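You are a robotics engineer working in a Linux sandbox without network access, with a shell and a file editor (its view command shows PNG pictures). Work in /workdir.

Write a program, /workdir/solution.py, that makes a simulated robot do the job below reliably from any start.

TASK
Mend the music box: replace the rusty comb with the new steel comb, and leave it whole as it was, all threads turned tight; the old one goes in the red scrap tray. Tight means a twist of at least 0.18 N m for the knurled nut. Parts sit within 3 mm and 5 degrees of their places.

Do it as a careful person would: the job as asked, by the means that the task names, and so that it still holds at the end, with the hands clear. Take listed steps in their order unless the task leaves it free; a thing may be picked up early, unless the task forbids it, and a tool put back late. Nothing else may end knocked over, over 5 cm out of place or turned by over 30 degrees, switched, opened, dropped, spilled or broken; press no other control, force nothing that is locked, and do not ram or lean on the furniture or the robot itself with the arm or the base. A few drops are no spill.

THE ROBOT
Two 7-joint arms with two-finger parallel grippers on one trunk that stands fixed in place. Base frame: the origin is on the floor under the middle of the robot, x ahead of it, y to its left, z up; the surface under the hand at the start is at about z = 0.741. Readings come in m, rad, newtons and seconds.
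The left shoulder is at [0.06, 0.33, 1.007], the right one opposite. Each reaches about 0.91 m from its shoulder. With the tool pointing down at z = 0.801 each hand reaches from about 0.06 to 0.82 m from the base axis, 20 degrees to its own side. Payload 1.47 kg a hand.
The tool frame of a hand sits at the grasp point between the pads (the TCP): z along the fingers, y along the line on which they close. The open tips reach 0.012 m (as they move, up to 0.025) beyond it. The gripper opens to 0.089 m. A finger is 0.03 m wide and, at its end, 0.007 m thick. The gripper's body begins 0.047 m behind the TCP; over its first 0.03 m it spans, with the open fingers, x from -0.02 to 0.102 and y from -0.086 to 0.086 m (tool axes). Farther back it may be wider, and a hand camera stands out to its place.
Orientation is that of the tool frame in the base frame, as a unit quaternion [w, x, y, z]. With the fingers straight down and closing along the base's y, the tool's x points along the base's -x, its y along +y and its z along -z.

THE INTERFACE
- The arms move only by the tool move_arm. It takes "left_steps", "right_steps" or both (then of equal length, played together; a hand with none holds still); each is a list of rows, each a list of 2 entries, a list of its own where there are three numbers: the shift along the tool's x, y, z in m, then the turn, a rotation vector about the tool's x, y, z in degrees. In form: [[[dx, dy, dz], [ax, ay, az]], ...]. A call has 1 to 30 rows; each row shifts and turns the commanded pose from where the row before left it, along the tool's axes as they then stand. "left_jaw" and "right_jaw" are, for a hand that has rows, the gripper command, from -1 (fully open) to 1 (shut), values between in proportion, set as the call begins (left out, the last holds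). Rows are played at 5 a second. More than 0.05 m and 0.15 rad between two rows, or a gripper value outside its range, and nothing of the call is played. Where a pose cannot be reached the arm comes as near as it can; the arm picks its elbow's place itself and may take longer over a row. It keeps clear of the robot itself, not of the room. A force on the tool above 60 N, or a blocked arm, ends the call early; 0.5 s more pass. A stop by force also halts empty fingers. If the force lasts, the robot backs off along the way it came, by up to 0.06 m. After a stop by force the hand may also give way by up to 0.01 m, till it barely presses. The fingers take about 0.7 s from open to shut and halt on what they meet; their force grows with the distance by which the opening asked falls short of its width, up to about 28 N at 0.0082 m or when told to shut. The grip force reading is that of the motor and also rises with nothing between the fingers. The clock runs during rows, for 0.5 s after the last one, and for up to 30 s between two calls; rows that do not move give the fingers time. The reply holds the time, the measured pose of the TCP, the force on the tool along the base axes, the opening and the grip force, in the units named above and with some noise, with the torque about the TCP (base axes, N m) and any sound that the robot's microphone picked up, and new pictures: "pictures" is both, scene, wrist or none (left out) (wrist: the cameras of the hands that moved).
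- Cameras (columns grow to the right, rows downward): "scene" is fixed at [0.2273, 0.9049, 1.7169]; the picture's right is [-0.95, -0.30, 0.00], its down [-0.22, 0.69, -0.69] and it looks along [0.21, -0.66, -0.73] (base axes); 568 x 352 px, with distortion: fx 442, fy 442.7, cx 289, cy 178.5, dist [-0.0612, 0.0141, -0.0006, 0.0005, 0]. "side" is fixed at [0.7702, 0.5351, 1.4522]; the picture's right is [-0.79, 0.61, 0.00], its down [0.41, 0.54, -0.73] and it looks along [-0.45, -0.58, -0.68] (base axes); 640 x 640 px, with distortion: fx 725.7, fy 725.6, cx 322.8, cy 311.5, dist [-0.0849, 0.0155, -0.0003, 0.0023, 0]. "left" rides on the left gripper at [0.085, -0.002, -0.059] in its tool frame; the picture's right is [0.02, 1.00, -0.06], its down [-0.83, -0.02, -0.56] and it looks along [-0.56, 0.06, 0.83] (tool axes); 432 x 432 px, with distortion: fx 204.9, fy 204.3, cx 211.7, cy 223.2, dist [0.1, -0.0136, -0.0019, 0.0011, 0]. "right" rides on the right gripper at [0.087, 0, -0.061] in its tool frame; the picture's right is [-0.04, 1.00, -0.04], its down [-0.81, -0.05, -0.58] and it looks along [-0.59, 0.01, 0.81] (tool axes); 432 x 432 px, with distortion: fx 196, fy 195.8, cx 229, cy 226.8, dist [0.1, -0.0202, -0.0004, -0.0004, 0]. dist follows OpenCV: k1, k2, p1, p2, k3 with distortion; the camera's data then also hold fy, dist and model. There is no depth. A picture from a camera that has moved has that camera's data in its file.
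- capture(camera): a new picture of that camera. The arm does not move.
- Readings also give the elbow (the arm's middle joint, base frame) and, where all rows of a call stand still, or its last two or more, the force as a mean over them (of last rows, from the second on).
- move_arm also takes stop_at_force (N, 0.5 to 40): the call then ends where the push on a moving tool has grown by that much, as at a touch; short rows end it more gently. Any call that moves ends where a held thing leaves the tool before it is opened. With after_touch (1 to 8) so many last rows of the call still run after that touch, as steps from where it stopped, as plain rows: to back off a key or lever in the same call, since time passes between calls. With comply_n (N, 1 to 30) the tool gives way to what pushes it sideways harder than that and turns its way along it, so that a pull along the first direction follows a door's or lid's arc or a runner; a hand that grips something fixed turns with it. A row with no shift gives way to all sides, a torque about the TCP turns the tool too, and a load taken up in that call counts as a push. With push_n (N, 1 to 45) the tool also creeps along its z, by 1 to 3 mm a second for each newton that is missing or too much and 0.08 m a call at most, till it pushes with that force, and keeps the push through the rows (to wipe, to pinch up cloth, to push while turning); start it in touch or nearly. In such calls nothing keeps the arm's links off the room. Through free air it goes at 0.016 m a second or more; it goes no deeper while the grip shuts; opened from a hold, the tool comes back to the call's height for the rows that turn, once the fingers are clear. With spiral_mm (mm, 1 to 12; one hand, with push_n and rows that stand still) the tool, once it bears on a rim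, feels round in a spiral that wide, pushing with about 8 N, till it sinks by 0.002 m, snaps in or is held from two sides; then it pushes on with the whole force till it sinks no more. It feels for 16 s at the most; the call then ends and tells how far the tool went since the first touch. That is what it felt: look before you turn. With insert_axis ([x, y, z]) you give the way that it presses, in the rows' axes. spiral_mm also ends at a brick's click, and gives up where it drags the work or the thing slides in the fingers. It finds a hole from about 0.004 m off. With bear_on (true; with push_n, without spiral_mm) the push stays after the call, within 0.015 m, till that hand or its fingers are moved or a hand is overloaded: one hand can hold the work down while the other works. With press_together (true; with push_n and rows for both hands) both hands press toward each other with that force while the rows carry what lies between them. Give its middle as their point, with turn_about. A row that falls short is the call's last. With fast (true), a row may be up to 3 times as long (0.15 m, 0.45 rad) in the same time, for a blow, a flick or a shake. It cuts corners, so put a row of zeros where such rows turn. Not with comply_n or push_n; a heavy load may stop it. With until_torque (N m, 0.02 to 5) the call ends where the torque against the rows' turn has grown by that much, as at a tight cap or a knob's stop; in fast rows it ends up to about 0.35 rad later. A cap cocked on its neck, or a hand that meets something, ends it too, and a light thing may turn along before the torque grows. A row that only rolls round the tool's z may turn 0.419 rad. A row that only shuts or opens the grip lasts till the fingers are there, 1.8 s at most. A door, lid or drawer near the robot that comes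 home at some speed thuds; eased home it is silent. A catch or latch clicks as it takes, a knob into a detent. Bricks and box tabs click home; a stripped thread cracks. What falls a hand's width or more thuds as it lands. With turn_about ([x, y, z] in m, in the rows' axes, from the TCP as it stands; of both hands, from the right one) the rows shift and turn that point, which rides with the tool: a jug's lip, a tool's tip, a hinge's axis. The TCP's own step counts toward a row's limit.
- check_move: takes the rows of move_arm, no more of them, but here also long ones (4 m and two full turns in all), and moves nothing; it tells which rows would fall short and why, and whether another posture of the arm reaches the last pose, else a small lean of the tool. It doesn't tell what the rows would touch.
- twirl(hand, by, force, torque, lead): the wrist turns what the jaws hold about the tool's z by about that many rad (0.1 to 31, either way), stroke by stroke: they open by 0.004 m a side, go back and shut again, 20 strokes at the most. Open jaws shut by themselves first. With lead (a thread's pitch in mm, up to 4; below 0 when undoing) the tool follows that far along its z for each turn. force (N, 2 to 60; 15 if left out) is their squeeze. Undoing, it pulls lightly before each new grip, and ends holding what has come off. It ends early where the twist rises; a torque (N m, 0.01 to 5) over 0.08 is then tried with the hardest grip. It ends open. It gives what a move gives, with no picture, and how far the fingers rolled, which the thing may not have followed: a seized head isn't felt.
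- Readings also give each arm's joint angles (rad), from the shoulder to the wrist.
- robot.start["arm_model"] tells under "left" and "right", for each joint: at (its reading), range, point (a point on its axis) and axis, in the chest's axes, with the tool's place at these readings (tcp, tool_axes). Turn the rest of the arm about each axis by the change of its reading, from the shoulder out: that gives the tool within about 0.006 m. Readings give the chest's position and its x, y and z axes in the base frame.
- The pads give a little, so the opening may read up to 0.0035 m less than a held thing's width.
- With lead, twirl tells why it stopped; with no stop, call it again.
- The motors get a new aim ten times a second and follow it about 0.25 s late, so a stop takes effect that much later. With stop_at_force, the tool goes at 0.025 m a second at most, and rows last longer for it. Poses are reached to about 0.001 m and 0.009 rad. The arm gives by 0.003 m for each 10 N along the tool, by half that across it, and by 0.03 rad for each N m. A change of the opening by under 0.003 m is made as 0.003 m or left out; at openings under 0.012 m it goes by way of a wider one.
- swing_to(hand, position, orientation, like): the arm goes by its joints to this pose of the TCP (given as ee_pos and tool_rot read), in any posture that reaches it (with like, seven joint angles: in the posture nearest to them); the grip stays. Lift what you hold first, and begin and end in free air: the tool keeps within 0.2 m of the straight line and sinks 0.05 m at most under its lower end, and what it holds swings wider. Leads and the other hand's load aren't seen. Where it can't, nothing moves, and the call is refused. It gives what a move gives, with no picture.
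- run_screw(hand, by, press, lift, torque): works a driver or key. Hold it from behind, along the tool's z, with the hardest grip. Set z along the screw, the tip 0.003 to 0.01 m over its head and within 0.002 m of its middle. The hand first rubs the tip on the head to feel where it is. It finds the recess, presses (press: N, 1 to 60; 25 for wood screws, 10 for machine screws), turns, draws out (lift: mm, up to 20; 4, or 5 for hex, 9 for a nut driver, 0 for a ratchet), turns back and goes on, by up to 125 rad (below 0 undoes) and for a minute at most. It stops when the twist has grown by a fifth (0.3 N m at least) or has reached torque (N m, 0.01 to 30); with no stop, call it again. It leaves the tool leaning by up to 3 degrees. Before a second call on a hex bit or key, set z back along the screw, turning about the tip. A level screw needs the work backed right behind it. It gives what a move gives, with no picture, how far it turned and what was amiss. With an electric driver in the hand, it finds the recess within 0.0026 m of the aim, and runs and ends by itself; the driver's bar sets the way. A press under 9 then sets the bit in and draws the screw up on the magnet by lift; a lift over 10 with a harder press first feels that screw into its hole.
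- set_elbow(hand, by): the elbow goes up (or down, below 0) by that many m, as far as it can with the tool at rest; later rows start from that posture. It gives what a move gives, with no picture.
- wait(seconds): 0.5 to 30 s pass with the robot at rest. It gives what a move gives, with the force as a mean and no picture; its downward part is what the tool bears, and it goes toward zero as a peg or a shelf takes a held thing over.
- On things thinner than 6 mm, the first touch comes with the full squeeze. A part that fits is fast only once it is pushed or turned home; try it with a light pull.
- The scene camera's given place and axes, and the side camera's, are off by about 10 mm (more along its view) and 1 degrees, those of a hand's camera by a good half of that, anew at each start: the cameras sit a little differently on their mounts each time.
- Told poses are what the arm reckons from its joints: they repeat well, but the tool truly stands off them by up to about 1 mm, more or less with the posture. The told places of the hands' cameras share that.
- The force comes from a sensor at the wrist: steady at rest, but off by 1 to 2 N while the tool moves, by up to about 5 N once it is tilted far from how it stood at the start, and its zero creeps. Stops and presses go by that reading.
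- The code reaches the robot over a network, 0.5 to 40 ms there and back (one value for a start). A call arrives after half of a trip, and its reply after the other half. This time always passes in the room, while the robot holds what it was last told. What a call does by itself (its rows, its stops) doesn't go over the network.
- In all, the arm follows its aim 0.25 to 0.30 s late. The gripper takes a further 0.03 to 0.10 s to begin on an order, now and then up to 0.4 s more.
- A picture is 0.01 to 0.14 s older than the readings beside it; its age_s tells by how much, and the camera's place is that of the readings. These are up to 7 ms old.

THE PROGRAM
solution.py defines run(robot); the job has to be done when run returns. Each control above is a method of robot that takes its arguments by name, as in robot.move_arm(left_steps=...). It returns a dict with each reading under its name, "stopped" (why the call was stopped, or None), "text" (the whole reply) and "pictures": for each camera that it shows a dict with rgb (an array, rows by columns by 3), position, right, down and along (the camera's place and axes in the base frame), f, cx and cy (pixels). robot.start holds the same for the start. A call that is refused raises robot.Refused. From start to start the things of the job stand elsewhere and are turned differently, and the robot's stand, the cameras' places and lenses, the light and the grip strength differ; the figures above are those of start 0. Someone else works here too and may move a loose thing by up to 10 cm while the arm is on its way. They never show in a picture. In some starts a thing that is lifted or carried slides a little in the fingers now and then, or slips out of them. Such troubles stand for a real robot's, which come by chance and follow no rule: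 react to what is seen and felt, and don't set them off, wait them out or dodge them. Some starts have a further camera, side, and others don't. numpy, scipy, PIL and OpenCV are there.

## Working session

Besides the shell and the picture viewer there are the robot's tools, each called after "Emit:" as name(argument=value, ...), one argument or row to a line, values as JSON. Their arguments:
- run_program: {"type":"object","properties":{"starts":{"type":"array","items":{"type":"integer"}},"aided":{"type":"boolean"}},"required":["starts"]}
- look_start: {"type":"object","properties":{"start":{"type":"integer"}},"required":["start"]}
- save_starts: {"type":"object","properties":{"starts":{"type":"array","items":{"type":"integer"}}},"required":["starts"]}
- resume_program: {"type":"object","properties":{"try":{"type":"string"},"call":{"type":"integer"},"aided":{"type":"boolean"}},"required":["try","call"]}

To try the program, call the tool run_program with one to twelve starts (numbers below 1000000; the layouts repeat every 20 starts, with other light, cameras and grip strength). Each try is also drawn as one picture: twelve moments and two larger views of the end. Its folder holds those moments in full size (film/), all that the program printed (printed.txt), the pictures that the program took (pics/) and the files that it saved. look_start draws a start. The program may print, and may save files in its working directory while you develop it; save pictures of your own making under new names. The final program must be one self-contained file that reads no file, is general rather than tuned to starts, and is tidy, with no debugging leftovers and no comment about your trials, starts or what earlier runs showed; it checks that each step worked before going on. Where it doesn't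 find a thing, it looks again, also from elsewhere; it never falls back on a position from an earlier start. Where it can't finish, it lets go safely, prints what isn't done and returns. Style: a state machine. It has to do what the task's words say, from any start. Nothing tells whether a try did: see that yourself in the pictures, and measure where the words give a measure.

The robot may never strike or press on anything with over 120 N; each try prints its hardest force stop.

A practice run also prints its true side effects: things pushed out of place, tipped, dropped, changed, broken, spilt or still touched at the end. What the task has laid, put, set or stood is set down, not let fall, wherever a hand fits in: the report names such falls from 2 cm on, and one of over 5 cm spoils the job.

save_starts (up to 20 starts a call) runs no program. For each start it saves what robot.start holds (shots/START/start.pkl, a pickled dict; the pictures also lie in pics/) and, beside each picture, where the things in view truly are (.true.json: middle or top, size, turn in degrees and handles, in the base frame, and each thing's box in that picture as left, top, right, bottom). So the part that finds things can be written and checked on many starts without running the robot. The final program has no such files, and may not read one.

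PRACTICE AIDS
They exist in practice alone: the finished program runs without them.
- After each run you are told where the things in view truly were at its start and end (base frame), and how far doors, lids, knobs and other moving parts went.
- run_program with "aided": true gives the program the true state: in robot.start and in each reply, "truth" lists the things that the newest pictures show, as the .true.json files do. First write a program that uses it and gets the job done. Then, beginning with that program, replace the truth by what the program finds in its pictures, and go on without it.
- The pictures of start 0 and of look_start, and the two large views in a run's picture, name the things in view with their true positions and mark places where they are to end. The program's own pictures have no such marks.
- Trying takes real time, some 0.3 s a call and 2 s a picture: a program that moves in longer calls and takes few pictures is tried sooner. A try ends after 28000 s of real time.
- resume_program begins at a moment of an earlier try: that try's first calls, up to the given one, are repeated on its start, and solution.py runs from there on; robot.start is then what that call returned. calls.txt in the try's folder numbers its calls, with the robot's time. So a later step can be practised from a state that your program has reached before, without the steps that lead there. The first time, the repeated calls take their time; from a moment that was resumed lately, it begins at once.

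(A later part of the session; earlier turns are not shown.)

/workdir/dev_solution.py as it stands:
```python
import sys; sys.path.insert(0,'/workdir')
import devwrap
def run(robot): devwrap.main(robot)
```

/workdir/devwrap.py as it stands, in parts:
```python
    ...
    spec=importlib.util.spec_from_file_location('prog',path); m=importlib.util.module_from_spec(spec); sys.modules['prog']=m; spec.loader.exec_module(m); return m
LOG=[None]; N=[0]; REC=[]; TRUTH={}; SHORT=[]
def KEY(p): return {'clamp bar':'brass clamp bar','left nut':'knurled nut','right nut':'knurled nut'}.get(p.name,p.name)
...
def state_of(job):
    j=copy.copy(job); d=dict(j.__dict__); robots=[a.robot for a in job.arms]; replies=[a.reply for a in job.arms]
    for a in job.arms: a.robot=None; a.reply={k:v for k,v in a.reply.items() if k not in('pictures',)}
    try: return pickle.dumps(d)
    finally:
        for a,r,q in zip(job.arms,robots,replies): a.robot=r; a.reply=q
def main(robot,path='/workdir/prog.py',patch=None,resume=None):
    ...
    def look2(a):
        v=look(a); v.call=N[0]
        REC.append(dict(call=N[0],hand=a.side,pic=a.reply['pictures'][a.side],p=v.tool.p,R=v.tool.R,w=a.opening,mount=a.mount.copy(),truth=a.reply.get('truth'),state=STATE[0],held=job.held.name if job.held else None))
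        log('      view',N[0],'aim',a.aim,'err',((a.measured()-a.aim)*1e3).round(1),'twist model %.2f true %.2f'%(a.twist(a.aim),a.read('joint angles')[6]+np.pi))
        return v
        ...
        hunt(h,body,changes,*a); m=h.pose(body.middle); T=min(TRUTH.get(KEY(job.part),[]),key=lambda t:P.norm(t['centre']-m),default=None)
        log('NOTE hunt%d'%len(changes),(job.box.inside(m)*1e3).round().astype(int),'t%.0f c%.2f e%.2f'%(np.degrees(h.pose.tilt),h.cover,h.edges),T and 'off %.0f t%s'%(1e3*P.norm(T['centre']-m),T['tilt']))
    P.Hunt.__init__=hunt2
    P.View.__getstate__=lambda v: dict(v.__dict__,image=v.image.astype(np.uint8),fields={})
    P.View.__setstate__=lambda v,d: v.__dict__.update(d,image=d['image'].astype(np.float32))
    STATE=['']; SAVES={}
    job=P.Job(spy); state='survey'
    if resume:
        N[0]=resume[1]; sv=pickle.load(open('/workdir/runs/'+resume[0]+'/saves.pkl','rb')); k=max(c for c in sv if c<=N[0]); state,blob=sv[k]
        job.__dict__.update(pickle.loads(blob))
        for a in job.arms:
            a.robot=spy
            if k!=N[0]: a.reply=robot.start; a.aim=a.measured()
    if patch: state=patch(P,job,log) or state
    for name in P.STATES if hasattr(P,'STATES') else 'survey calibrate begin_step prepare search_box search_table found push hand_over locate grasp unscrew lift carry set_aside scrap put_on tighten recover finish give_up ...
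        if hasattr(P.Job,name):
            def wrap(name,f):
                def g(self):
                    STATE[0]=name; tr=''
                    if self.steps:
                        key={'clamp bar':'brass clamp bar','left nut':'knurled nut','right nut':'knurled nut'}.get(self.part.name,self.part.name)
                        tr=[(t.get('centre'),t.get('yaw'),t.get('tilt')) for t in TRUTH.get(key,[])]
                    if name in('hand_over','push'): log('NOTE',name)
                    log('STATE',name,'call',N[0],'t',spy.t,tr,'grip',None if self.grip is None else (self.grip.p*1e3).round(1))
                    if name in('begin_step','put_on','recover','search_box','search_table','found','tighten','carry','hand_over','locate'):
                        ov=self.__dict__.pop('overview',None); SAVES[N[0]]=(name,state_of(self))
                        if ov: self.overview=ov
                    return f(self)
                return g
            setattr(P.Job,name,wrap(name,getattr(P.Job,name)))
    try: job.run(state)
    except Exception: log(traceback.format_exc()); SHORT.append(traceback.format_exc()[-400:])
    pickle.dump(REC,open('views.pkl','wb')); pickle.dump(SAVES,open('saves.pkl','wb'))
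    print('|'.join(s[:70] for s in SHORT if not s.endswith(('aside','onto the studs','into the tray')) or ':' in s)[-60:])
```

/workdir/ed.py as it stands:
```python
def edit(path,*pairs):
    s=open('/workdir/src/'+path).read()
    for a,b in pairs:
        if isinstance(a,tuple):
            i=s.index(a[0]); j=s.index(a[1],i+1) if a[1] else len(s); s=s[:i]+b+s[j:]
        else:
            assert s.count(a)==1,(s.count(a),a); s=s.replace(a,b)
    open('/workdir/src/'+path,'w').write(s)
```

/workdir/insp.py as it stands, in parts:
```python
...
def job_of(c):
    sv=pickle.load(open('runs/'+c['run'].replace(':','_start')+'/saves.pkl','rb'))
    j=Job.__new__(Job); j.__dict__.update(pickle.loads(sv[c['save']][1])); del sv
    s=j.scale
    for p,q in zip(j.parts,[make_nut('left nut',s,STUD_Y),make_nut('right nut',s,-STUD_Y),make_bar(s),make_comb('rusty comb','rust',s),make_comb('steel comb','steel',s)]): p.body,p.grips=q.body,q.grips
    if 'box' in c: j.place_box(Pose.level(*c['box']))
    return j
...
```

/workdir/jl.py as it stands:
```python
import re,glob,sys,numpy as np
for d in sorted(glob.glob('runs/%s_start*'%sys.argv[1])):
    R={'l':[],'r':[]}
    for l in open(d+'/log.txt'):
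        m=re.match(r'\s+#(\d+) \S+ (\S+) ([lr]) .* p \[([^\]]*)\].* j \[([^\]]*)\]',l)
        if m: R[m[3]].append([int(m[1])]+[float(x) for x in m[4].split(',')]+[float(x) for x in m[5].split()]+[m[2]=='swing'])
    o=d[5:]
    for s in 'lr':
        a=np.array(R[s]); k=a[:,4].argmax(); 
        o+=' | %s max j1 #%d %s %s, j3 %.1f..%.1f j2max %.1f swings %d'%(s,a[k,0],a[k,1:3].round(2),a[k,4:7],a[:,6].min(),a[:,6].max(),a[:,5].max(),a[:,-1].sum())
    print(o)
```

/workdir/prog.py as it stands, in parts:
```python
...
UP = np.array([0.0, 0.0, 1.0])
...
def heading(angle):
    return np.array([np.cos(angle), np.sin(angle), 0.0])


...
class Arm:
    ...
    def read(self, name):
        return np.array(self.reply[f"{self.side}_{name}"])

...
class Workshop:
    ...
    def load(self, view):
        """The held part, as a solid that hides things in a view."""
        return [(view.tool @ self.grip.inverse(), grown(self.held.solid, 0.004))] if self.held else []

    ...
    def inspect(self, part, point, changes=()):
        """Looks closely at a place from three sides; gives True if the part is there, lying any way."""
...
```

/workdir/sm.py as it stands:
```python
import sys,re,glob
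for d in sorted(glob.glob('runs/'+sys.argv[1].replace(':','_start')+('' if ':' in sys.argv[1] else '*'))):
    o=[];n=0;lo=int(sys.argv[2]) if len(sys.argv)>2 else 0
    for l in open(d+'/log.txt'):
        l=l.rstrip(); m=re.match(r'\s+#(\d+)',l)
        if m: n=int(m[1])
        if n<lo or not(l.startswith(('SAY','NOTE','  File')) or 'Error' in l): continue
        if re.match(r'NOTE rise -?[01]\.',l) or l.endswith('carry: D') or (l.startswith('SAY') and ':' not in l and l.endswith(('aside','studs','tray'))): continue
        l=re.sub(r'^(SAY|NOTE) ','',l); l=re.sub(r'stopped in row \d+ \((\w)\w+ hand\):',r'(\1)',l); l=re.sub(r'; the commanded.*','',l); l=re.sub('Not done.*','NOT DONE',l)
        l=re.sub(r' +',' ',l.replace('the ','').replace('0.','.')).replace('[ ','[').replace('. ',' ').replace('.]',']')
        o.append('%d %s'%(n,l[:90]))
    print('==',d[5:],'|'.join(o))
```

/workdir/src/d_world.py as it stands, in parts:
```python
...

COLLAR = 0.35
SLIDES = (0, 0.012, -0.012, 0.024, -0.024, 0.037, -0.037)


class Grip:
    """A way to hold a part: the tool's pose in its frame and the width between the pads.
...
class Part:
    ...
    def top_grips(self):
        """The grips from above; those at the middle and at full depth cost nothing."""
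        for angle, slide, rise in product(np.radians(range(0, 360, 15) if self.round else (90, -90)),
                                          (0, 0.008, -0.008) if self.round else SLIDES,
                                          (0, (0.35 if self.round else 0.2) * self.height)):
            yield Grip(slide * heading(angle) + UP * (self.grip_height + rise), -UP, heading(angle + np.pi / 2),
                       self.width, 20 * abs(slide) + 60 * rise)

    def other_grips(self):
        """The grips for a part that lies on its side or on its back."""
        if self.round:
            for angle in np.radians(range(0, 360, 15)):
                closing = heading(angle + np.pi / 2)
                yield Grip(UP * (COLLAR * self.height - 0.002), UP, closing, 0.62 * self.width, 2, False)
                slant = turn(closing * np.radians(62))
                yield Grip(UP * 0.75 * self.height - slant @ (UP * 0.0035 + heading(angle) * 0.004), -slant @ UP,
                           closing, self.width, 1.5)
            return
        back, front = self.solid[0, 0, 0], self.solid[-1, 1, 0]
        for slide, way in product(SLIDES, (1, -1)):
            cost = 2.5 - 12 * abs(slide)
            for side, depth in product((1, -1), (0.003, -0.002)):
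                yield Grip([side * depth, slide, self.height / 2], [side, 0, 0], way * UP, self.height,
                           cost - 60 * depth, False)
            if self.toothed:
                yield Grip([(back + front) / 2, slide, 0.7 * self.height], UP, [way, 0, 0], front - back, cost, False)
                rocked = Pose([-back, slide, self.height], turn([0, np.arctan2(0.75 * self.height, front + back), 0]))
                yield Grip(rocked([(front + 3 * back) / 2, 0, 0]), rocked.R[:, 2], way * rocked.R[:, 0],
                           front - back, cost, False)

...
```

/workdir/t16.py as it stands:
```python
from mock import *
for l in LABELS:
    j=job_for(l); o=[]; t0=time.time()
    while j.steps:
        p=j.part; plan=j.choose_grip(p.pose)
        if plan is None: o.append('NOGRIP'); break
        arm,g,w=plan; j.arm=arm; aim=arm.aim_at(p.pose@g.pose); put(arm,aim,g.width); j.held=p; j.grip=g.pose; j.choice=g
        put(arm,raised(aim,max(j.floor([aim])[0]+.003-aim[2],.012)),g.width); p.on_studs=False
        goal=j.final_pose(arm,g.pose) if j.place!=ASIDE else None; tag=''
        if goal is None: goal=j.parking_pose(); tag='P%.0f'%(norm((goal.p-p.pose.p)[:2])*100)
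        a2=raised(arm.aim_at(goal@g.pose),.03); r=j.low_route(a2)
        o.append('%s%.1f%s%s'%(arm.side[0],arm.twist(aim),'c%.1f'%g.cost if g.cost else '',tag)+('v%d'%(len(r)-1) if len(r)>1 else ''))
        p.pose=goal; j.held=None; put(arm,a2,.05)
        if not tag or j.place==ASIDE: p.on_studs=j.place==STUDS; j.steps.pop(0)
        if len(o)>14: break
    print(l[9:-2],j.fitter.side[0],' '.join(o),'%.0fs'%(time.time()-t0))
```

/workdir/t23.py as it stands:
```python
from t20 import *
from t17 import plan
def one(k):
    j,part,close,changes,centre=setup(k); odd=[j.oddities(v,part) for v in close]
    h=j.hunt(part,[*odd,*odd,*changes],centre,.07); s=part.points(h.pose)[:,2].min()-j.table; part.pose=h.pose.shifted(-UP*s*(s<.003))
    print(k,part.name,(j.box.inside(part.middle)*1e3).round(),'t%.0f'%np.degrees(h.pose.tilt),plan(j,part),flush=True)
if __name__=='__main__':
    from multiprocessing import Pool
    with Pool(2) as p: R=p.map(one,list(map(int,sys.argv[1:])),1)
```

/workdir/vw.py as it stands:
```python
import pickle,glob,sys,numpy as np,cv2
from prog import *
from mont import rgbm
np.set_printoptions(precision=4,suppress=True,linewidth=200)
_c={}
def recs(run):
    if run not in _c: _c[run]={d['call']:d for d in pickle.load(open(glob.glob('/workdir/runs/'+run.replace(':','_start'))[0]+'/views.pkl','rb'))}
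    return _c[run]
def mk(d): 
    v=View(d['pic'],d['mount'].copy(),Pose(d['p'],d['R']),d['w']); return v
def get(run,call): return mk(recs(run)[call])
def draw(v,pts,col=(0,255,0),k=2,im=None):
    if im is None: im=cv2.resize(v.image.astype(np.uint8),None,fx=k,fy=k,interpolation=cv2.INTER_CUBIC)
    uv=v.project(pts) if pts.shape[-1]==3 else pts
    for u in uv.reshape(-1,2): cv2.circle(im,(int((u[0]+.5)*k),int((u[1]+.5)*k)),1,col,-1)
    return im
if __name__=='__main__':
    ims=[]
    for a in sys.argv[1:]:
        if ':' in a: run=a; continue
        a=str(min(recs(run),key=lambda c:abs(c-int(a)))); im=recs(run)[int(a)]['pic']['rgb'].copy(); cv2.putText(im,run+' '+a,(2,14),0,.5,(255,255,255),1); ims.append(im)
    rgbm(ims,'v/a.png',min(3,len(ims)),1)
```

```bash
cd /workdir && python3 - <<'E'
from ed import edit
edit('d_world.py',
('''                yield Grip(UP * (COLLAR * self.height - 0.002), UP, closing, 0.62 * self.width, 2, False)
''','''                for slide in NUT_SLIDES:
                    yield Grip(slide * heading(angle) + UP * (COLLAR * self.height - 0.002), UP, closing,
                               0.62 * self.width, 2 + 20 * abs(slide), False)
'''),
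('(0, 0.008, -0.008) if self.round else SLIDES','NUT_SLIDES if self.round else SLIDES'),
('COLLAR = 0.35\n','COLLAR = 0.35\nNUT_SLIDES = (0, 0.008, -0.008)\n'))
E
python3 build.py; python3 t17.py 15 2>&1 | sed 's/  */ /g'; OMP_NUM_THREADS=1 OPENBLAS_NUM_THREADS=1 python3 t23.py 23 43 60; python3 lv.py 016:23 310 318 | cut -c1-200;  python3 lv.py 016:23 374 388 | grep -v "^ #" | cut -c1-200; python3 vw.py 016:23 312 314 316 376 378 384
```

```text
15 left nu [-61 -35 10] t171 l c2.16 w17 lean9 room5 MEET c0.35 leans 90 90 tw 2.6 3.4 1s
23 left nut [-55.  36.   8.] t180 l c2.16 w15 lean0 room6 MEET c0.32 leans 90 90 tw 3.7 3.1 1s
43 left nut [30. -3. 67.] t180 DRAG [ 0. 30.] l c2.00 w17 lean0 room1 MEET c0.36 leans 90 90 tw 1.0 3.7 3s
60 right nut [  4. -67.  44.] t180 l c2.16 w16 lean0 room3 MEET c0.34 leans 90 90 tw 2.6 3.1 1s
 #310 1039.5 l n30 {jaw: -1.0} p [.3761 .0643 .8883] F [-1.3 .0 .1] w .0888 j [2.3 -1. -1.4 .1] 
 #311 1041.0 l n5 p [.3663 .0695 .8834] F [-1.2 -.2 .5] w .0888 j [2.3 -1.1 -1.3 -.3] 
 #312 1041.8 l n1 pic p [.3664 .0695 .8834] F [-1.27 -.25 .32] w .0888 j [2.3 -1.1 -1.3 -.3] 
 #313 1043.9 l n7 {jaw: .0544} p [.3542 .0212 .8185] F [-1.5 -.1 .0] w .0416 j [2.5 -1.1 -1.6 -.2] 
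 #314 1044.7 l n1 pic p [.354 .0213 .8186] F [-1.3 .18 .08] w .0416 j [2.5 -1.1 -1.6 -.2] 
 fit [312 314] n28 h1 [.354 .0207 .745] yaw -88.0 tilt .0 d [-.2 .3 .1] e .03 h .00
SAY locate: the left nut isnt where it was
STATE recover call 314 t 1044.7 [([.344 -.019 .753] -42.0 0) ([.208 .205 .753] -153.0 0)] grip [-.3 1. 27.2]
 #315 1046.0 r n3 {jaw: -1.0} p [.2999 -.4195 1.0441] F [-.05 -.02 -.02] w .0883 j [.9 -1.2 -.7 -2.1] 
 #316 1047.0 l n2 p [.3541 .0213 .8186] F [-1.29 .18 .06] w .0416 j [2.5 -1.1 -1.6 -.2] 
 #317 1048.1 l n3 {jaw: .0544} p [.3541 .0213 .8186] F [-1.3 .16 .08] w .0416 j [2.5 -1.1 -1.6 -.2] 
 #318 1050.7 l n10 p [.3541 .021 .9043] F [-.9 -.1 -.1] w .0416 j [2.5 -1. -1.4 -.2] 
STATE search_table call 318 t 1050.7 [([.344 -.019 .753] -42.0 0) ([.208 .205 .753] -153.0 0)] grip [-.3 1. 27.2]
 fit [376 378] n28 h1 [.3367 .0906 .7463] yaw 133.0 tilt .0 d [-3.5 -4.1 1.5] e -.09 h .17
SAY locate: the right nut isnt where it was
STATE recover call 378 t 1333.7 [([.344 -.019 .753] -42.0 0) ([.451 .07 .833] 58.0 0)] grip [.4 .5 29.9]
STATE search_table call 382 t 1340.0 [([.344 -.019 .753] -42.0 0) ([.451 .07 .833] 58.0 0)] grip [.4 .5 29.9]
NOTE hunt 1 [.2186 .0486 .8063] box [-233. 21. 61.] tilt 127 c .60 e .25
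 fit [386] n28 h1 [.3424 -.0183 .7449] yaw -.0 tilt .0 d [-.2 -.2 -0.] e .73 h 1.00
STATE locate call 386 t 1348.5 [([.344 -.019 .753] -42.0 0) ([.451 .07 .833] 58.0 0)] grip [.4 .5 29.9]
```

View /workdir/v/a.png

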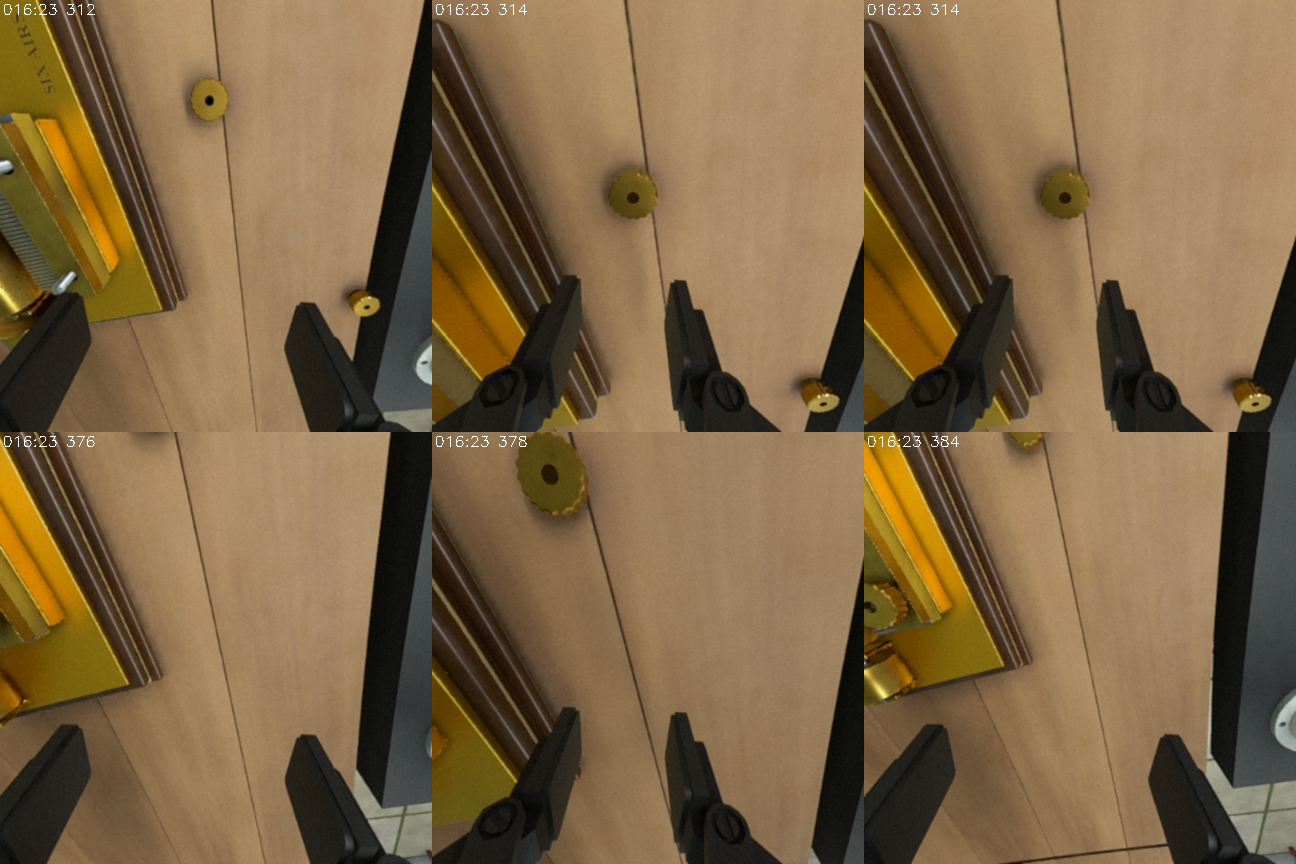

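```bash
cd /workdir && python3 - <<'E'
s=open('devwrap.py').read()
s=s.replace("LOG=[None]; N=[0]; REC=[];","""def load_all(path):
    out=None
    with open(path,'rb') as f:
        while True:
            try: x=pickle.load(f)
            except (EOFError,pickle.UnpicklingError): return out
            out=x if out is None else out+x if isinstance(x,list) else out|x
def keep(name,x):
    with open(name,'ab') as f: pickle.dump(x,f)
LOG=[None]; N=[0];""")
s=s.replace("REC.append(dict(call","keep('views.pkl',[dict(call").replace("held=job.held.name if job.held else None))","held=job.held.name if job.held else None)])")
s=s.replace("SAVES[N[0]]=(name,state_of(self))","keep('saves.pkl',{N[0]:(name,state_of(self))})")
s=s.replace("    pickle.dump(REC,open('views.pkl','wb')); pickle.dump(SAVES,open('saves.pkl','wb'))\n","")
s=s.replace("sv=pickle.load(open('/workdir/runs/'+resume[0]+'/saves.pkl','rb'))","sv=load_all('/workdir/runs/'+resume[0]+'/saves.pkl')")
open('devwrap.py','w').write(s)
s=open('vw.py').read()
s=s.replace("from mont import rgbm","from mont import rgbm\nfrom devwrap import load_all").replace("pickle.load(open(glob.glob('/workdir/runs/'+run.replace(':','_start'))[0]+'/views.pkl','rb'))","load_all(glob.glob('/workdir/runs/'+run.replace(':','_start'))[0]+'/views.pkl')")
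open('vw.py','w').write(s)
s=open('insp.py').read()
s=s.replace("pickle.load(open('runs/'+c['run'].replace(':','_start')+'/saves.pkl','rb'))","load_all('runs/'+c['run'].replace(':','_start')+'/saves.pkl')")
open('insp.py','w').write(s)
E
cp dev_solution.py solution.py; python3 t16.py 2>&1 | tail -3 | cut -c1-300; df -h /workdir | tail -1; du -sh runs
```

```text
5 l l3.4P20v1 l3.4P25v1 l3.7P30v1 r1.3v1 l0.5v1 l1.0 l2.4 l2.9 3s
8 l l2.2P21v1 l2.3P29v1 l2.2P31v1 l2.2v1 l1.5v1 l2.3v1 l2.2v1 l2.1 13s
9 l l2.2P21v1 l2.1P35v1 l2.3P37v1 r2.4 l1.4 l1.8v1 l2.2v1 l2.1v1 4s
/dev/vda        252G  9.0G   73G  12% /
7.2G	runs
```

Emit:
run_program(
  starts=[106,107,111,112,118,119,100,101,102,103,109,114],
  aided=true,
)

```text
start 106: the program ran to its end; ended at 1585 s after 420 calls; force stops 0; side effects: none; picture: runs/025_start106/film.png
truly, at the start (base frame, m): cylinder music box middle [0.313, 0.06, 0.772], turned -91.0 degrees; steel comb middle [0.498, 0.06, 0.736], turned -15.0 degrees; brass clamp bar middle [0.284, 0.06, 0.798], turned -91.0 degrees; knurled nut middle [0.284, 0.093, 0.81], turned -91.0 degrees; knurled nut middle [0.283, 0.027, 0.811], turned 157.0 degrees; rusty comb middle [0.3, 0.06, 0.788], turned -91.0 degrees; red scrap tray top [0.401, -0.296, 0.734], turned -102.0 degrees; red scrap tray middle [0.401, -0.296, 0.742], turned -102.0 degrees; leaflet middle [0.719, 0.0, 0.863], turned -103.0 degrees
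truly, at the end (base frame, m): cylinder music box middle [0.313, 0.063, 0.772], turned -92.0 degrees; steel comb middle [0.3, 0.063, 0.788], turned -92.0 degrees; brass clamp bar middle [0.284, 0.063, 0.798], turned -91.0 degrees; knurled nut middle [0.284, 0.097, 0.81], turned -63.0 degrees; knurled nut middle [0.283, 0.031, 0.81], turned -164.0 degrees; rusty comb middle [0.408, -0.297, 0.74], turned -102.0 degrees; red scrap tray top [0.401, -0.296, 0.734], turned -102.0 degrees; red scrap tray middle [0.401, -0.296, 0.742], turned -102.0 degrees
The music box is mended.

start 107: the program ran to its end; ended at 1303 s after 374 calls; force stops 0; side effects: none; picture: runs/025_start107/film.png
truly, at the start (base frame, m): cylinder music box middle [0.442, 0.107, 0.785], turned -69.0 degrees; steel comb middle [0.596, 0.231, 0.746], turned -72.0 degrees; brass clamp bar middle [0.413, 0.096, 0.812], turned -69.0 degrees; knurled nut middle [0.4, 0.129, 0.826], turned 131.0 degrees; knurled nut middle [0.425, 0.063, 0.824], turned -69.0 degrees; rusty comb middle [0.428, 0.102, 0.801], turned -69.0 degrees; red scrap tray top [0.55, -0.194, 0.744], turned -97.0 degrees; red scrap tray middle [0.55, -0.194, 0.75], turned -97.0 degrees
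truly, at the end (base frame, m): cylinder music box middle [0.441, 0.106, 0.785], turned -70.0 degrees; steel comb middle [0.428, 0.101, 0.801], turned -70.0 degrees; brass clamp bar middle [0.413, 0.095, 0.812], turned -70.0 degrees; knurled nut middle [0.399, 0.128, 0.824], turned 47.0 degrees; knurled nut middle [0.424, 0.063, 0.824], turned -57.0 degrees; rusty comb middle [0.555, -0.196, 0.75], turned -97.0 degrees; red scrap tray top [0.55, -0.194, 0.744], turned -97.0 degrees; red scrap tray middle [0.55, -0.194, 0.75], turned -97.0 degrees
The music box is mended.

start 111: the program ran to its end; ended at 1623 s after 449 calls; force stops 0; side effects: none; picture: runs/025_start111/film.png
truly, at the start (base frame, m): cylinder music box middle [0.552, -0.121, 0.785], turned -138.0 degrees; steel comb middle [0.457, 0.284, 0.746], turned 121.0 degrees; brass clamp bar middle [0.531, -0.098, 0.812], turned -138.0 degrees; knurled nut middle [0.557, -0.074, 0.825], turned -138.0 degrees; knurled nut middle [0.505, -0.122, 0.826], turned 74.0 degrees; rusty comb middle [0.543, -0.11, 0.801], turned -138.0 degrees; red scrap tray top [0.58, -0.355, 0.744], turned -90.0 degrees; red scrap tray middle [0.58, -0.355, 0.751], turned -90.0 degrees
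truly, at the end (base frame, m): cylinder music box middle [0.552, -0.12, 0.785], turned -138.0 degrees; steel comb middle [0.543, -0.11, 0.801], turned -138.0 degrees; brass clamp bar middle [0.531, -0.098, 0.812], turned -138.0 degrees; knurled nut middle [0.557, -0.074, 0.824], turned 4.0 degrees; knurled nut middle [0.505, -0.121, 0.824], turned 57.0 degrees; rusty comb middle [0.586, -0.356, 0.75], turned -90.0 degrees; red scrap tray top [0.58, -0.355, 0.744], turned -90.0 degrees; red scrap tray middle [0.58, -0.355, 0.751], turned -90.0 degrees; black key middle [0.457, 0.697, 0.753], turned -87.0 degrees
teel comb isn't between the fingers|The music box is mended.

start 112: the program ran to its end; ended at 1441 s after 385 calls; force stops 0; side effects: none; picture: runs/025_start112/film.png
truly, at the start (base frame, m): cylinder music box middle [0.57, 0.13, 0.783], turned -111.0 degrees; steel comb middle [0.606, 0.398, 0.745], turned -59.0 degrees; brass clamp bar middle [0.541, 0.14, 0.81], turned -111.0 degrees; knurled nut middle [0.553, 0.173, 0.824], turned -136.0 degrees; knurled nut middle [0.529, 0.108, 0.825], turned -102.0 degrees; rusty comb middle [0.556, 0.135, 0.799], turned -111.0 degrees; red scrap tray top [0.549, -0.157, 0.743], turned -88.0 degrees; red scrap tray middle [0.549, -0.157, 0.749], turned -88.0 degrees
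truly, at the end (base frame, m): cylinder music box middle [0.569, 0.13, 0.783], turned -111.0 degrees; steel comb middle [0.555, 0.135, 0.799], turned -111.0 degrees; brass clamp bar middle [0.541, 0.14, 0.81], turned -111.0 degrees; knurled nut middle [0.552, 0.173, 0.823], turned 77.0 degrees; knurled nut middle [0.528, 0.108, 0.823], turned -119.0 degrees; rusty comb middle [0.556, -0.158, 0.749], turned -89.0 degrees; red scrap tray top [0.549, -0.157, 0.743], turned -88.0 degrees; grooved post middle [0.43, -0.716, 0.781], turned -92.0 degrees; grooved post middle [0.505, -0.72, 0.781], turned -97.0 degrees
The music box is mended.

start 118: the program ran to its end; ended at 1588 s after 423 calls; force stops 0; side effects: none; picture: runs/025_start118/film.png
truly, at the start (base frame, m): cylinder music box middle [0.45, 0.129, 0.79], turned -50.0 degrees; steel comb middle [0.466, 0.447, 0.752], turned 88.0 degrees; brass clamp bar middle [0.427, 0.109, 0.816], turned -50.0 degrees; knurled nut middle [0.405, 0.135, 0.829], turned 94.0 degrees; knurled nut middle [0.449, 0.083, 0.828], turned -50.0 degrees; rusty comb middle [0.439, 0.12, 0.805], turned -50.0 degrees; red scrap tray top [0.507, -0.17, 0.75], turned -75.0 degrees; leaflet middle [0.711, 0.203, 0.89], turned -89.0 degrees; red scrap tray middle [0.507, -0.17, 0.757], turned -75.0 degrees
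truly, at the end (base frame, m): cylinder music box middle [0.448, 0.13, 0.79], turned -51.0 degrees; steel comb middle [0.437, 0.12, 0.805], turned -51.0 degrees; brass clamp bar middle [0.425, 0.11, 0.816], turned -51.0 degrees; knurled nut middle [0.403, 0.137, 0.828], turned -41.0 degrees; knurled nut middle [0.446, 0.084, 0.828], turned 18.0 degrees; rusty comb middle [0.511, -0.17, 0.756], turned -76.0 degrees; red scrap tray top [0.507, -0.17, 0.75], turned -75.0 degrees; grooved post middle [0.455, -0.703, 0.785], turned -83.0 degrees; red scrap tray middle [0.507, -0.17, 0.757], turned -75.0 degrees; grooved post middle [0.53, -0.695, 0.785], turned -88.0 degrees
The music box is mended.

start 119: the program ran to its end; ended at 1359 s after 378 calls; force stops 0; side effects: none; picture: runs/025_start119/film.png
truly, at the start (base frame, m): cylinder music box middle [0.449, 0.187, 0.775], turned -84.0 degrees; steel comb middle [0.442, 0.397, 0.739], turned -143.0 degrees; brass clamp bar middle [0.42, 0.184, 0.801], turned -84.0 degrees; knurled nut middle [0.417, 0.217, 0.814], turned -132.0 degrees; knurled nut middle [0.423, 0.15, 0.813], turned -84.0 degrees; rusty comb middle [0.436, 0.185, 0.791], turned -84.0 degrees; red scrap tray top [0.489, -0.209, 0.737], turned -87.0 degrees; red scrap tray middle [0.489, -0.209, 0.744], turned -87.0 degrees; leaflet middle [0.746, 0.073, 0.858], turned -95.0 degrees
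truly, at the end (base frame, m): cylinder music box middle [0.448, 0.188, 0.775], turned -84.0 degrees; steel comb middle [0.435, 0.186, 0.791], turned -84.0 degrees; brass clamp bar middle [0.42, 0.185, 0.801], turned -84.0 degrees; knurled nut middle [0.416, 0.218, 0.813], turned -66.0 degrees; knurled nut middle [0.422, 0.152, 0.813], turned -129.0 degrees; rusty comb middle [0.494, -0.208, 0.743], turned -88.0 degrees; red scrap tray top [0.489, -0.209, 0.737], turned -87.0 degrees; red scrap tray middle [0.489, -0.209, 0.744], turned -87.0 degrees; grooved post middle [0.403, -0.739, 0.773], turned -87.0 degrees; grooved post middle [0.478, -0.735, 0.773], turned -92.0 degrees
The music box is mended.

start 100: the program ran to its end; ended at 1368 s after 377 calls; force stops 0; side effects: none; picture: runs/025_start100/film.png
truly, at the start (base frame, m): cylinder music box middle [0.435, 0.052, 0.787], turned -74.0 degrees; steel comb middle [0.318, 0.243, 0.747], turned -75.0 degrees; brass clamp bar middle [0.405, 0.044, 0.815], turned -74.0 degrees; knurled nut middle [0.395, 0.078, 0.829], turned 66.0 degrees; knurled nut middle [0.415, 0.009, 0.83], turned -101.0 degrees; rusty comb middle [0.421, 0.048, 0.803], turned -74.0 degrees; red scrap tray top [0.442, -0.266, 0.745], turned -87.0 degrees; red scrap tray middle [0.442, -0.266, 0.751], turned -87.0 degrees
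truly, at the end (base frame, m): cylinder music box middle [0.435, 0.052, 0.787], turned -74.0 degrees; steel comb middle [0.421, 0.048, 0.803], turned -74.0 degrees; brass clamp bar middle [0.404, 0.043, 0.815], turned -74.0 degrees; knurled nut middle [0.394, 0.078, 0.828], turned -46.0 degrees; knurled nut middle [0.414, 0.009, 0.828], turned 40.0 degrees; rusty comb middle [0.447, -0.267, 0.751], turned -87.0 degrees; red scrap tray top [0.442, -0.266, 0.745], turned -87.0 degrees; red scrap tray middle [0.442, -0.266, 0.751], turned -87.0 degrees; grooved post middle [0.321, -0.787, 0.783], turned -91.0 degrees
The music box is mended.

start 101: the program ran to its end; ended at 1454 s after 399 calls; force stops 0; side effects: none; picture: runs/025_start101/film.png
truly, at the start (base frame, m): cylinder music box middle [0.357, 0.003, 0.785], turned -106.0 degrees; steel comb middle [0.541, 0.128, 0.748], turned 25.0 degrees; brass clamp bar middle [0.328, 0.011, 0.811], turned -106.0 degrees; knurled nut middle [0.338, 0.044, 0.826], turned 168.0 degrees; knurled nut middle [0.319, -0.021, 0.824], turned -106.0 degrees; rusty comb middle [0.344, 0.007, 0.801], turned -106.0 degrees; red scrap tray top [0.436, -0.254, 0.746], turned -98.0 degrees; red scrap tray middle [0.436, -0.254, 0.753], turned -98.0 degrees; leaflet middle [0.738, -0.007, 0.884], turned -99.0 degrees
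truly, at the end (base frame, m): cylinder music box middle [0.357, 0.005, 0.785], turned -107.0 degrees; steel comb middle [0.343, 0.008, 0.801], turned -107.0 degrees; brass clamp bar middle [0.327, 0.013, 0.811], turned -107.0 degrees; knurled nut middle [0.338, 0.047, 0.824], turned 57.0 degrees; knurled nut middle [0.318, -0.019, 0.824], turned -90.0 degrees; rusty comb middle [0.443, -0.255, 0.752], turned -98.0 degrees; red scrap tray top [0.436, -0.254, 0.746], turned -98.0 degrees; red scrap tray middle [0.436, -0.254, 0.753], turned -98.0 degrees
The music box is mended.

start 102: the program ran to its end; ended at 1624 s after 428 calls; force stops 0; side effects: none; picture: runs/025_start102/film.png
truly, at the start (base frame, m): cylinder music box middle [0.547, -0.004, 0.789], turned -60.0 degrees; steel comb middle [0.526, 0.273, 0.753], turned 34.0 degrees; brass clamp bar middle [0.522, -0.018, 0.813], turned -60.0 degrees; knurled nut middle [0.507, 0.009, 0.825], turned 150.0 degrees; knurled nut middle [0.538, -0.046, 0.825], turned -60.0 degrees; rusty comb middle [0.536, -0.011, 0.803], turned -60.0 degrees; red scrap tray top [0.586, -0.297, 0.751], turned -71.0 degrees; red scrap tray middle [0.586, -0.297, 0.758], turned -71.0 degrees
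truly, at the end (base frame, m): cylinder music box middle [0.547, -0.005, 0.789], turned -60.0 degrees; steel comb middle [0.536, -0.011, 0.803], turned -60.0 degrees; brass clamp bar middle [0.522, -0.018, 0.813], turned -60.0 degrees; knurled nut middle [0.506, 0.009, 0.825], turned 51.0 degrees; knurled nut middle [0.538, -0.046, 0.825], turned 6.0 degrees; rusty comb middle [0.592, -0.292, 0.757], turned -70.0 degrees; red scrap tray top [0.586, -0.297, 0.751], turned -71.0 degrees; red scrap tray middle [0.586, -0.297, 0.758], turned -71.0 degrees
d): the held thing left the tool; t|The music box is mended.

start 103: the program ran to its end; ended at 1941 s after 569 calls; force stops 0; side effects: none; picture: runs/025_start103/film.png
truly, at the start (base frame, m): cylinder music box middle [0.485, 0.035, 0.791], turned -88.0 degrees; steel comb middle [0.565, 0.326, 0.751], turned -80.0 degrees; brass clamp bar middle [0.452, 0.033, 0.819], turned -88.0 degrees; knurled nut middle [0.451, 0.07, 0.833], turned 161.0 degrees; knurled nut middle [0.454, -0.003, 0.833], turned -88.0 degrees; rusty comb middle [0.47, 0.034, 0.808], turned -88.0 degrees; red scrap tray top [0.418, -0.309, 0.748], turned -83.0 degrees; red scrap tray middle [0.418, -0.309, 0.755], turned -83.0 degrees; leaflet middle [0.73, -0.026, 0.876], turned -93.0 degrees
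truly, at the end (base frame, m): cylinder music box middle [0.485, 0.035, 0.791], turned -88.0 degrees; steel comb middle [0.47, 0.035, 0.808], turned -88.0 degrees; brass clamp bar middle [0.453, 0.035, 0.819], turned -88.0 degrees; knurled nut middle [0.451, 0.071, 0.833], turned 100.0 degrees; knurled nut middle [0.454, -0.002, 0.833], turned 169.0 degrees; rusty comb middle [0.424, -0.375, 0.755], turned -85.0 degrees; red scrap tray top [0.414, -0.357, 0.748], turned -90.0 degrees; red scrap tray middle [0.414, -0.357, 0.755], turned -90.0 degrees
 right nut has to be gripped afresh|The music box is mended.

start 109: the program ran to its end; ended at 1623 s after 494 calls; force stops 0; side effects: none; picture: runs/025_start109/film.png
truly, at the start (base frame, m): cylinder music box middle [0.555, -0.046, 0.782], turned -95.0 degrees; steel comb middle [0.458, 0.195, 0.742], turned -134.0 degrees; brass clamp bar middle [0.523, -0.043, 0.809], turned -95.0 degrees; knurled nut middle [0.526, -0.007, 0.824], turned -81.0 degrees; knurled nut middle [0.52, -0.079, 0.823], turned -95.0 degrees; rusty comb middle [0.54, -0.045, 0.798], turned -95.0 degrees; red scrap tray top [0.46, -0.305, 0.739], turned -85.0 degrees; red scrap tray middle [0.46, -0.305, 0.746], turned -85.0 degrees; leaflet middle [0.818, 0.061, 0.874], turned -87.0 degrees
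truly, at the end (base frame, m): cylinder music box middle [0.555, -0.046, 0.782], turned -95.0 degrees; steel comb middle [0.541, -0.045, 0.798], turned -96.0 degrees; brass clamp bar middle [0.524, -0.043, 0.809], turned -95.0 degrees; knurled nut middle [0.526, -0.007, 0.823], turned -119.0 degrees; knurled nut middle [0.52, -0.079, 0.823], turned 54.0 degrees; rusty comb middle [0.466, -0.305, 0.746], turned -85.0 degrees; red scrap tray top [0.46, -0.305, 0.739], turned -85.0 degrees; red scrap tray middle [0.46, -0.305, 0.746], turned -85.0 degrees
 right nut has to be gripped afresh|The music box is mended.

start 114: the program ran to its end; ended at 1362 s after 385 calls; force stops 0; side effects: none; picture: runs/025_start114/film.png
truly, at the start (base frame, m): cylinder music box middle [0.459, -0.033, 0.781], turned -105.0 degrees; steel comb middle [0.401, 0.21, 0.742], turned 25.0 degrees; brass clamp bar middle [0.43, -0.025, 0.808], turned -105.0 degrees; knurled nut middle [0.439, 0.009, 0.821], turned 138.0 degrees; knurled nut middle [0.42, -0.059, 0.822], turned 0.0 degrees; rusty comb middle [0.446, -0.029, 0.797], turned -105.0 degrees; red scrap tray top [0.564, -0.273, 0.74], turned -88.0 degrees; red scrap tray middle [0.564, -0.273, 0.747], turned -88.0 degrees; leaflet middle [0.8, -0.073, 0.871], turned -65.0 degrees; round polish tin middle [0.92, -0.388, 0.75], turned -37.0 degrees
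truly, at the end (base frame, m): cylinder music box middle [0.459, -0.033, 0.781], turned -105.0 degrees; steel comb middle [0.445, -0.029, 0.797], turned -106.0 degrees; brass clamp bar middle [0.429, -0.025, 0.808], turned -106.0 degrees; knurled nut middle [0.438, 0.009, 0.82], turned 148.0 degrees; knurled nut middle [0.42, -0.058, 0.82], turned -81.0 degrees; rusty comb middle [0.57, -0.273, 0.746], turned -89.0 degrees; red scrap tray top [0.564, -0.273, 0.74], turned -88.0 degrees; red scrap tray middle [0.564, -0.273, 0.747], turned -88.0 degrees
The music box is mended.
```

```bash
cd /workdir && cp prog.py v2_prog.py; python3 sm.py 025 | sed 's/|[0-9]* The music box is mended.//' | cut -c1-900; python3 jl.py 025 | cut -c1-200 | awk '{print}' | sed -E 's/ +/ /g' | cut -c1-170
```

```text
== 025_start100 377 The music box is mended.
== 025_start101 28 rise -9.9
== 025_start102 197 carry: (r) held thing left tool|216 hunt6 [20 -1 67] t77 c-.04 e.19 off 293 t0|222 hunt12 [21 -4 71] t104 c-.02 e.16 off 292 t0|232 hunt12 [-75 -271 7] t0 c.03 e.26 off 2 t0
== 025_start103 208 carry: (r) held thing left tool|227 hunt6 [-26 -226 7] t0 c.29 e.18 off 3 t0|237 hunt12 [-27 -228 5] t0 c.39 e.30 off 1 t0|253 scrap: tray has been moved|257 carry: (r) held thing left tool|276 hunt6 [19 1 61] t0 c.00 e.17 off 417 t0|282 hunt12 [24 -2 81] t77 c-.04 e.19 off 417 t0|292 hunt12 [-45 -407 8] t0 c.04 e.28 off 2 t0|464 carry: (l) held thing left tool|479 hunt6 [-3 197 9] t180 c.56 e.13 off 2 t180|485 hunt12 [-3 199 7] t180 c.57 e.17 off 1 t180|490 hand_over|512 set_aside: right nut has to be gripped afresh
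== 025_start106 28 rise -9.4
== 025_start107 28 rise 6.8
== 025_start109 204 hunt1 [-191 289 34] t45 c.27 e.22 off 54 t0|206 hunt1 [-130 211 86] t80 c-.15 e.31 off 126 t0|208 hunt1 [-148 307 9] t5 c.51 e.22 off 3 t0|268 locate: clamp bar isn't where it was|407 rise -15.9|407 check_seat: right nut isn't fast on its seat|423 hunt6 [-3 2 86] t0 c.17 e.17 off 2 t0|429 hunt12 [-3 2 86] t0 c.08 e.18 off 1 t0|441 set_aside: right nut has to be gripped afresh
== 025_start111 256 grasp: steel comb isn't between fingers
== 025_start112 28 rise -4.4
== 025_start114 28 rise -3.4
== 025_start118 28 rise -3.5|269 grope True 1
== 025_start119 28 rise 9.6
025_start100 | l max j1 #8 [0.43 0.06] [ 1.7 -0.1 -1. ], j3 -1.0..0.8 j2max 0.3 swings 0 | r max j1 #2 [ 0.38 -0.2 ] [ 0.9 -0.5 -0.3], j3 -0.5..0.3 j2max 0.3 swings 0
025_start101 | l max j1 #8 [ 0.36 -0. ] [ 1.3 -0.1 -0.5], j3 -0.7..1.3 j2max 0.5 swings 0 | r max j1 #5 [ 0.38 -0.2 ] [ 1.6 -0.7 -0.7], j3 -0.8..1.0 j2max 0.1 swings 0
025_start102 | l max j1 #16 [ 0.5 -0.01] [ 1.5 0.5 -1. ], j3 -1.2..0.8 j2max 0.8 swings 0 | r max j1 #5 [ 0.38 -0.2 ] [ 1.6 -0.7 -0.7], j3 -0.8..0.2 j2max 0.5 swings 0
025_start103 | l max j1 #31 [0.32 0.36] [ 2.5 0.8 -2.8], j3 -2.9..0.6 j2max 1.1 swings 1 | r max j1 #5 [ 0.38 -0.2 ] [ 0.9 -0.4 -0.3], j3 -0.5..0.9 j2max 0.4 swings 0
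025_start106 | l max j1 #8 [0.31 0.07] [ 1.3 -0.4 -0.4], j3 -0.7..2.8 j2max 1.5 swings 1 | r max j1 #2 [ 0.38 -0.2 ] [ 1.1 -0.5 -0.5], j3 -0.6..0.7 j2max 0.2 swings 0
025_start107 | l max j1 #8 [0.43 0.1 ] [ 1.5 -0.2 -0.8], j3 -0.9..1.1 j2max 0.9 swings 0 | r max j1 #161 [0.41 0.1 ] [ 1. 0.3 -0.1], j3 -0.4..0.3 j2max 0.5 swings 0
025_start109 | l max j1 #20 [ 0.51 -0.05] [ 1.5 0.7 -1. ], j3 -1.1..0.6 j2max 0.8 swings 0 | r max j1 #5 [ 0.38 -0.2 ] [ 1.1 -0.5 -0.5], j3 -0.6..0.4 j2max 0.4 swings 0
025_start111 | l max j1 #18 [ 0.52 -0.09] [ 1.2 0.6 -0.6], j3 -0.8..0.7 j2max 0.8 swings 0 | r max j1 #5 [ 0.38 -0.2 ] [ 1.5 -0.6 -0.7], j3 -0.7..0.3 j2max 0.4 swings 0
025_start112 | l max j1 #16 [0.53 0.17] [ 2.7 -0.2 -2.3], j3 -2.3..1.5 j2max 1.1 swings 0 | r max j1 #166 [0.53 0.14] [ 1. 0.8 -0.4], j3 -0.4..0.3 j2max 0.9 swings 0
025_start114 | l max j1 #20 [ 0.43 -0.03] [ 1.9 0.5 -1.2], j3 -1.2..1.0 j2max 0.5 swings 0 | r max j1 #2 [ 0.38 -0.2 ] [ 1.7 -0.8 -0.8], j3 -0.8..0.4 j2max 0.4 swings 0
025_start118 | l max j1 #182 [0.3 0.42] [ 1. -1.3 -0.7], j3 -0.7..1.4 j2max 0.2 swings 0 | r max j1 #195 [0.42 0.12] [ 1. 0.4 -0.2], j3 -0.2..0.4 j2max 0.5 swings 0
025_start119 | l max j1 #1 [0.38 0.2 ] [ 1.2 -0.5 -0.6], j3 -0.7..1.1 j2max 0.6 swings 0 | r max j1 #164 [0.42 0.19] [ 1.1 0.6 -0.2], j3 -0.2..0.4 j2max 0.7 swings 0
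```

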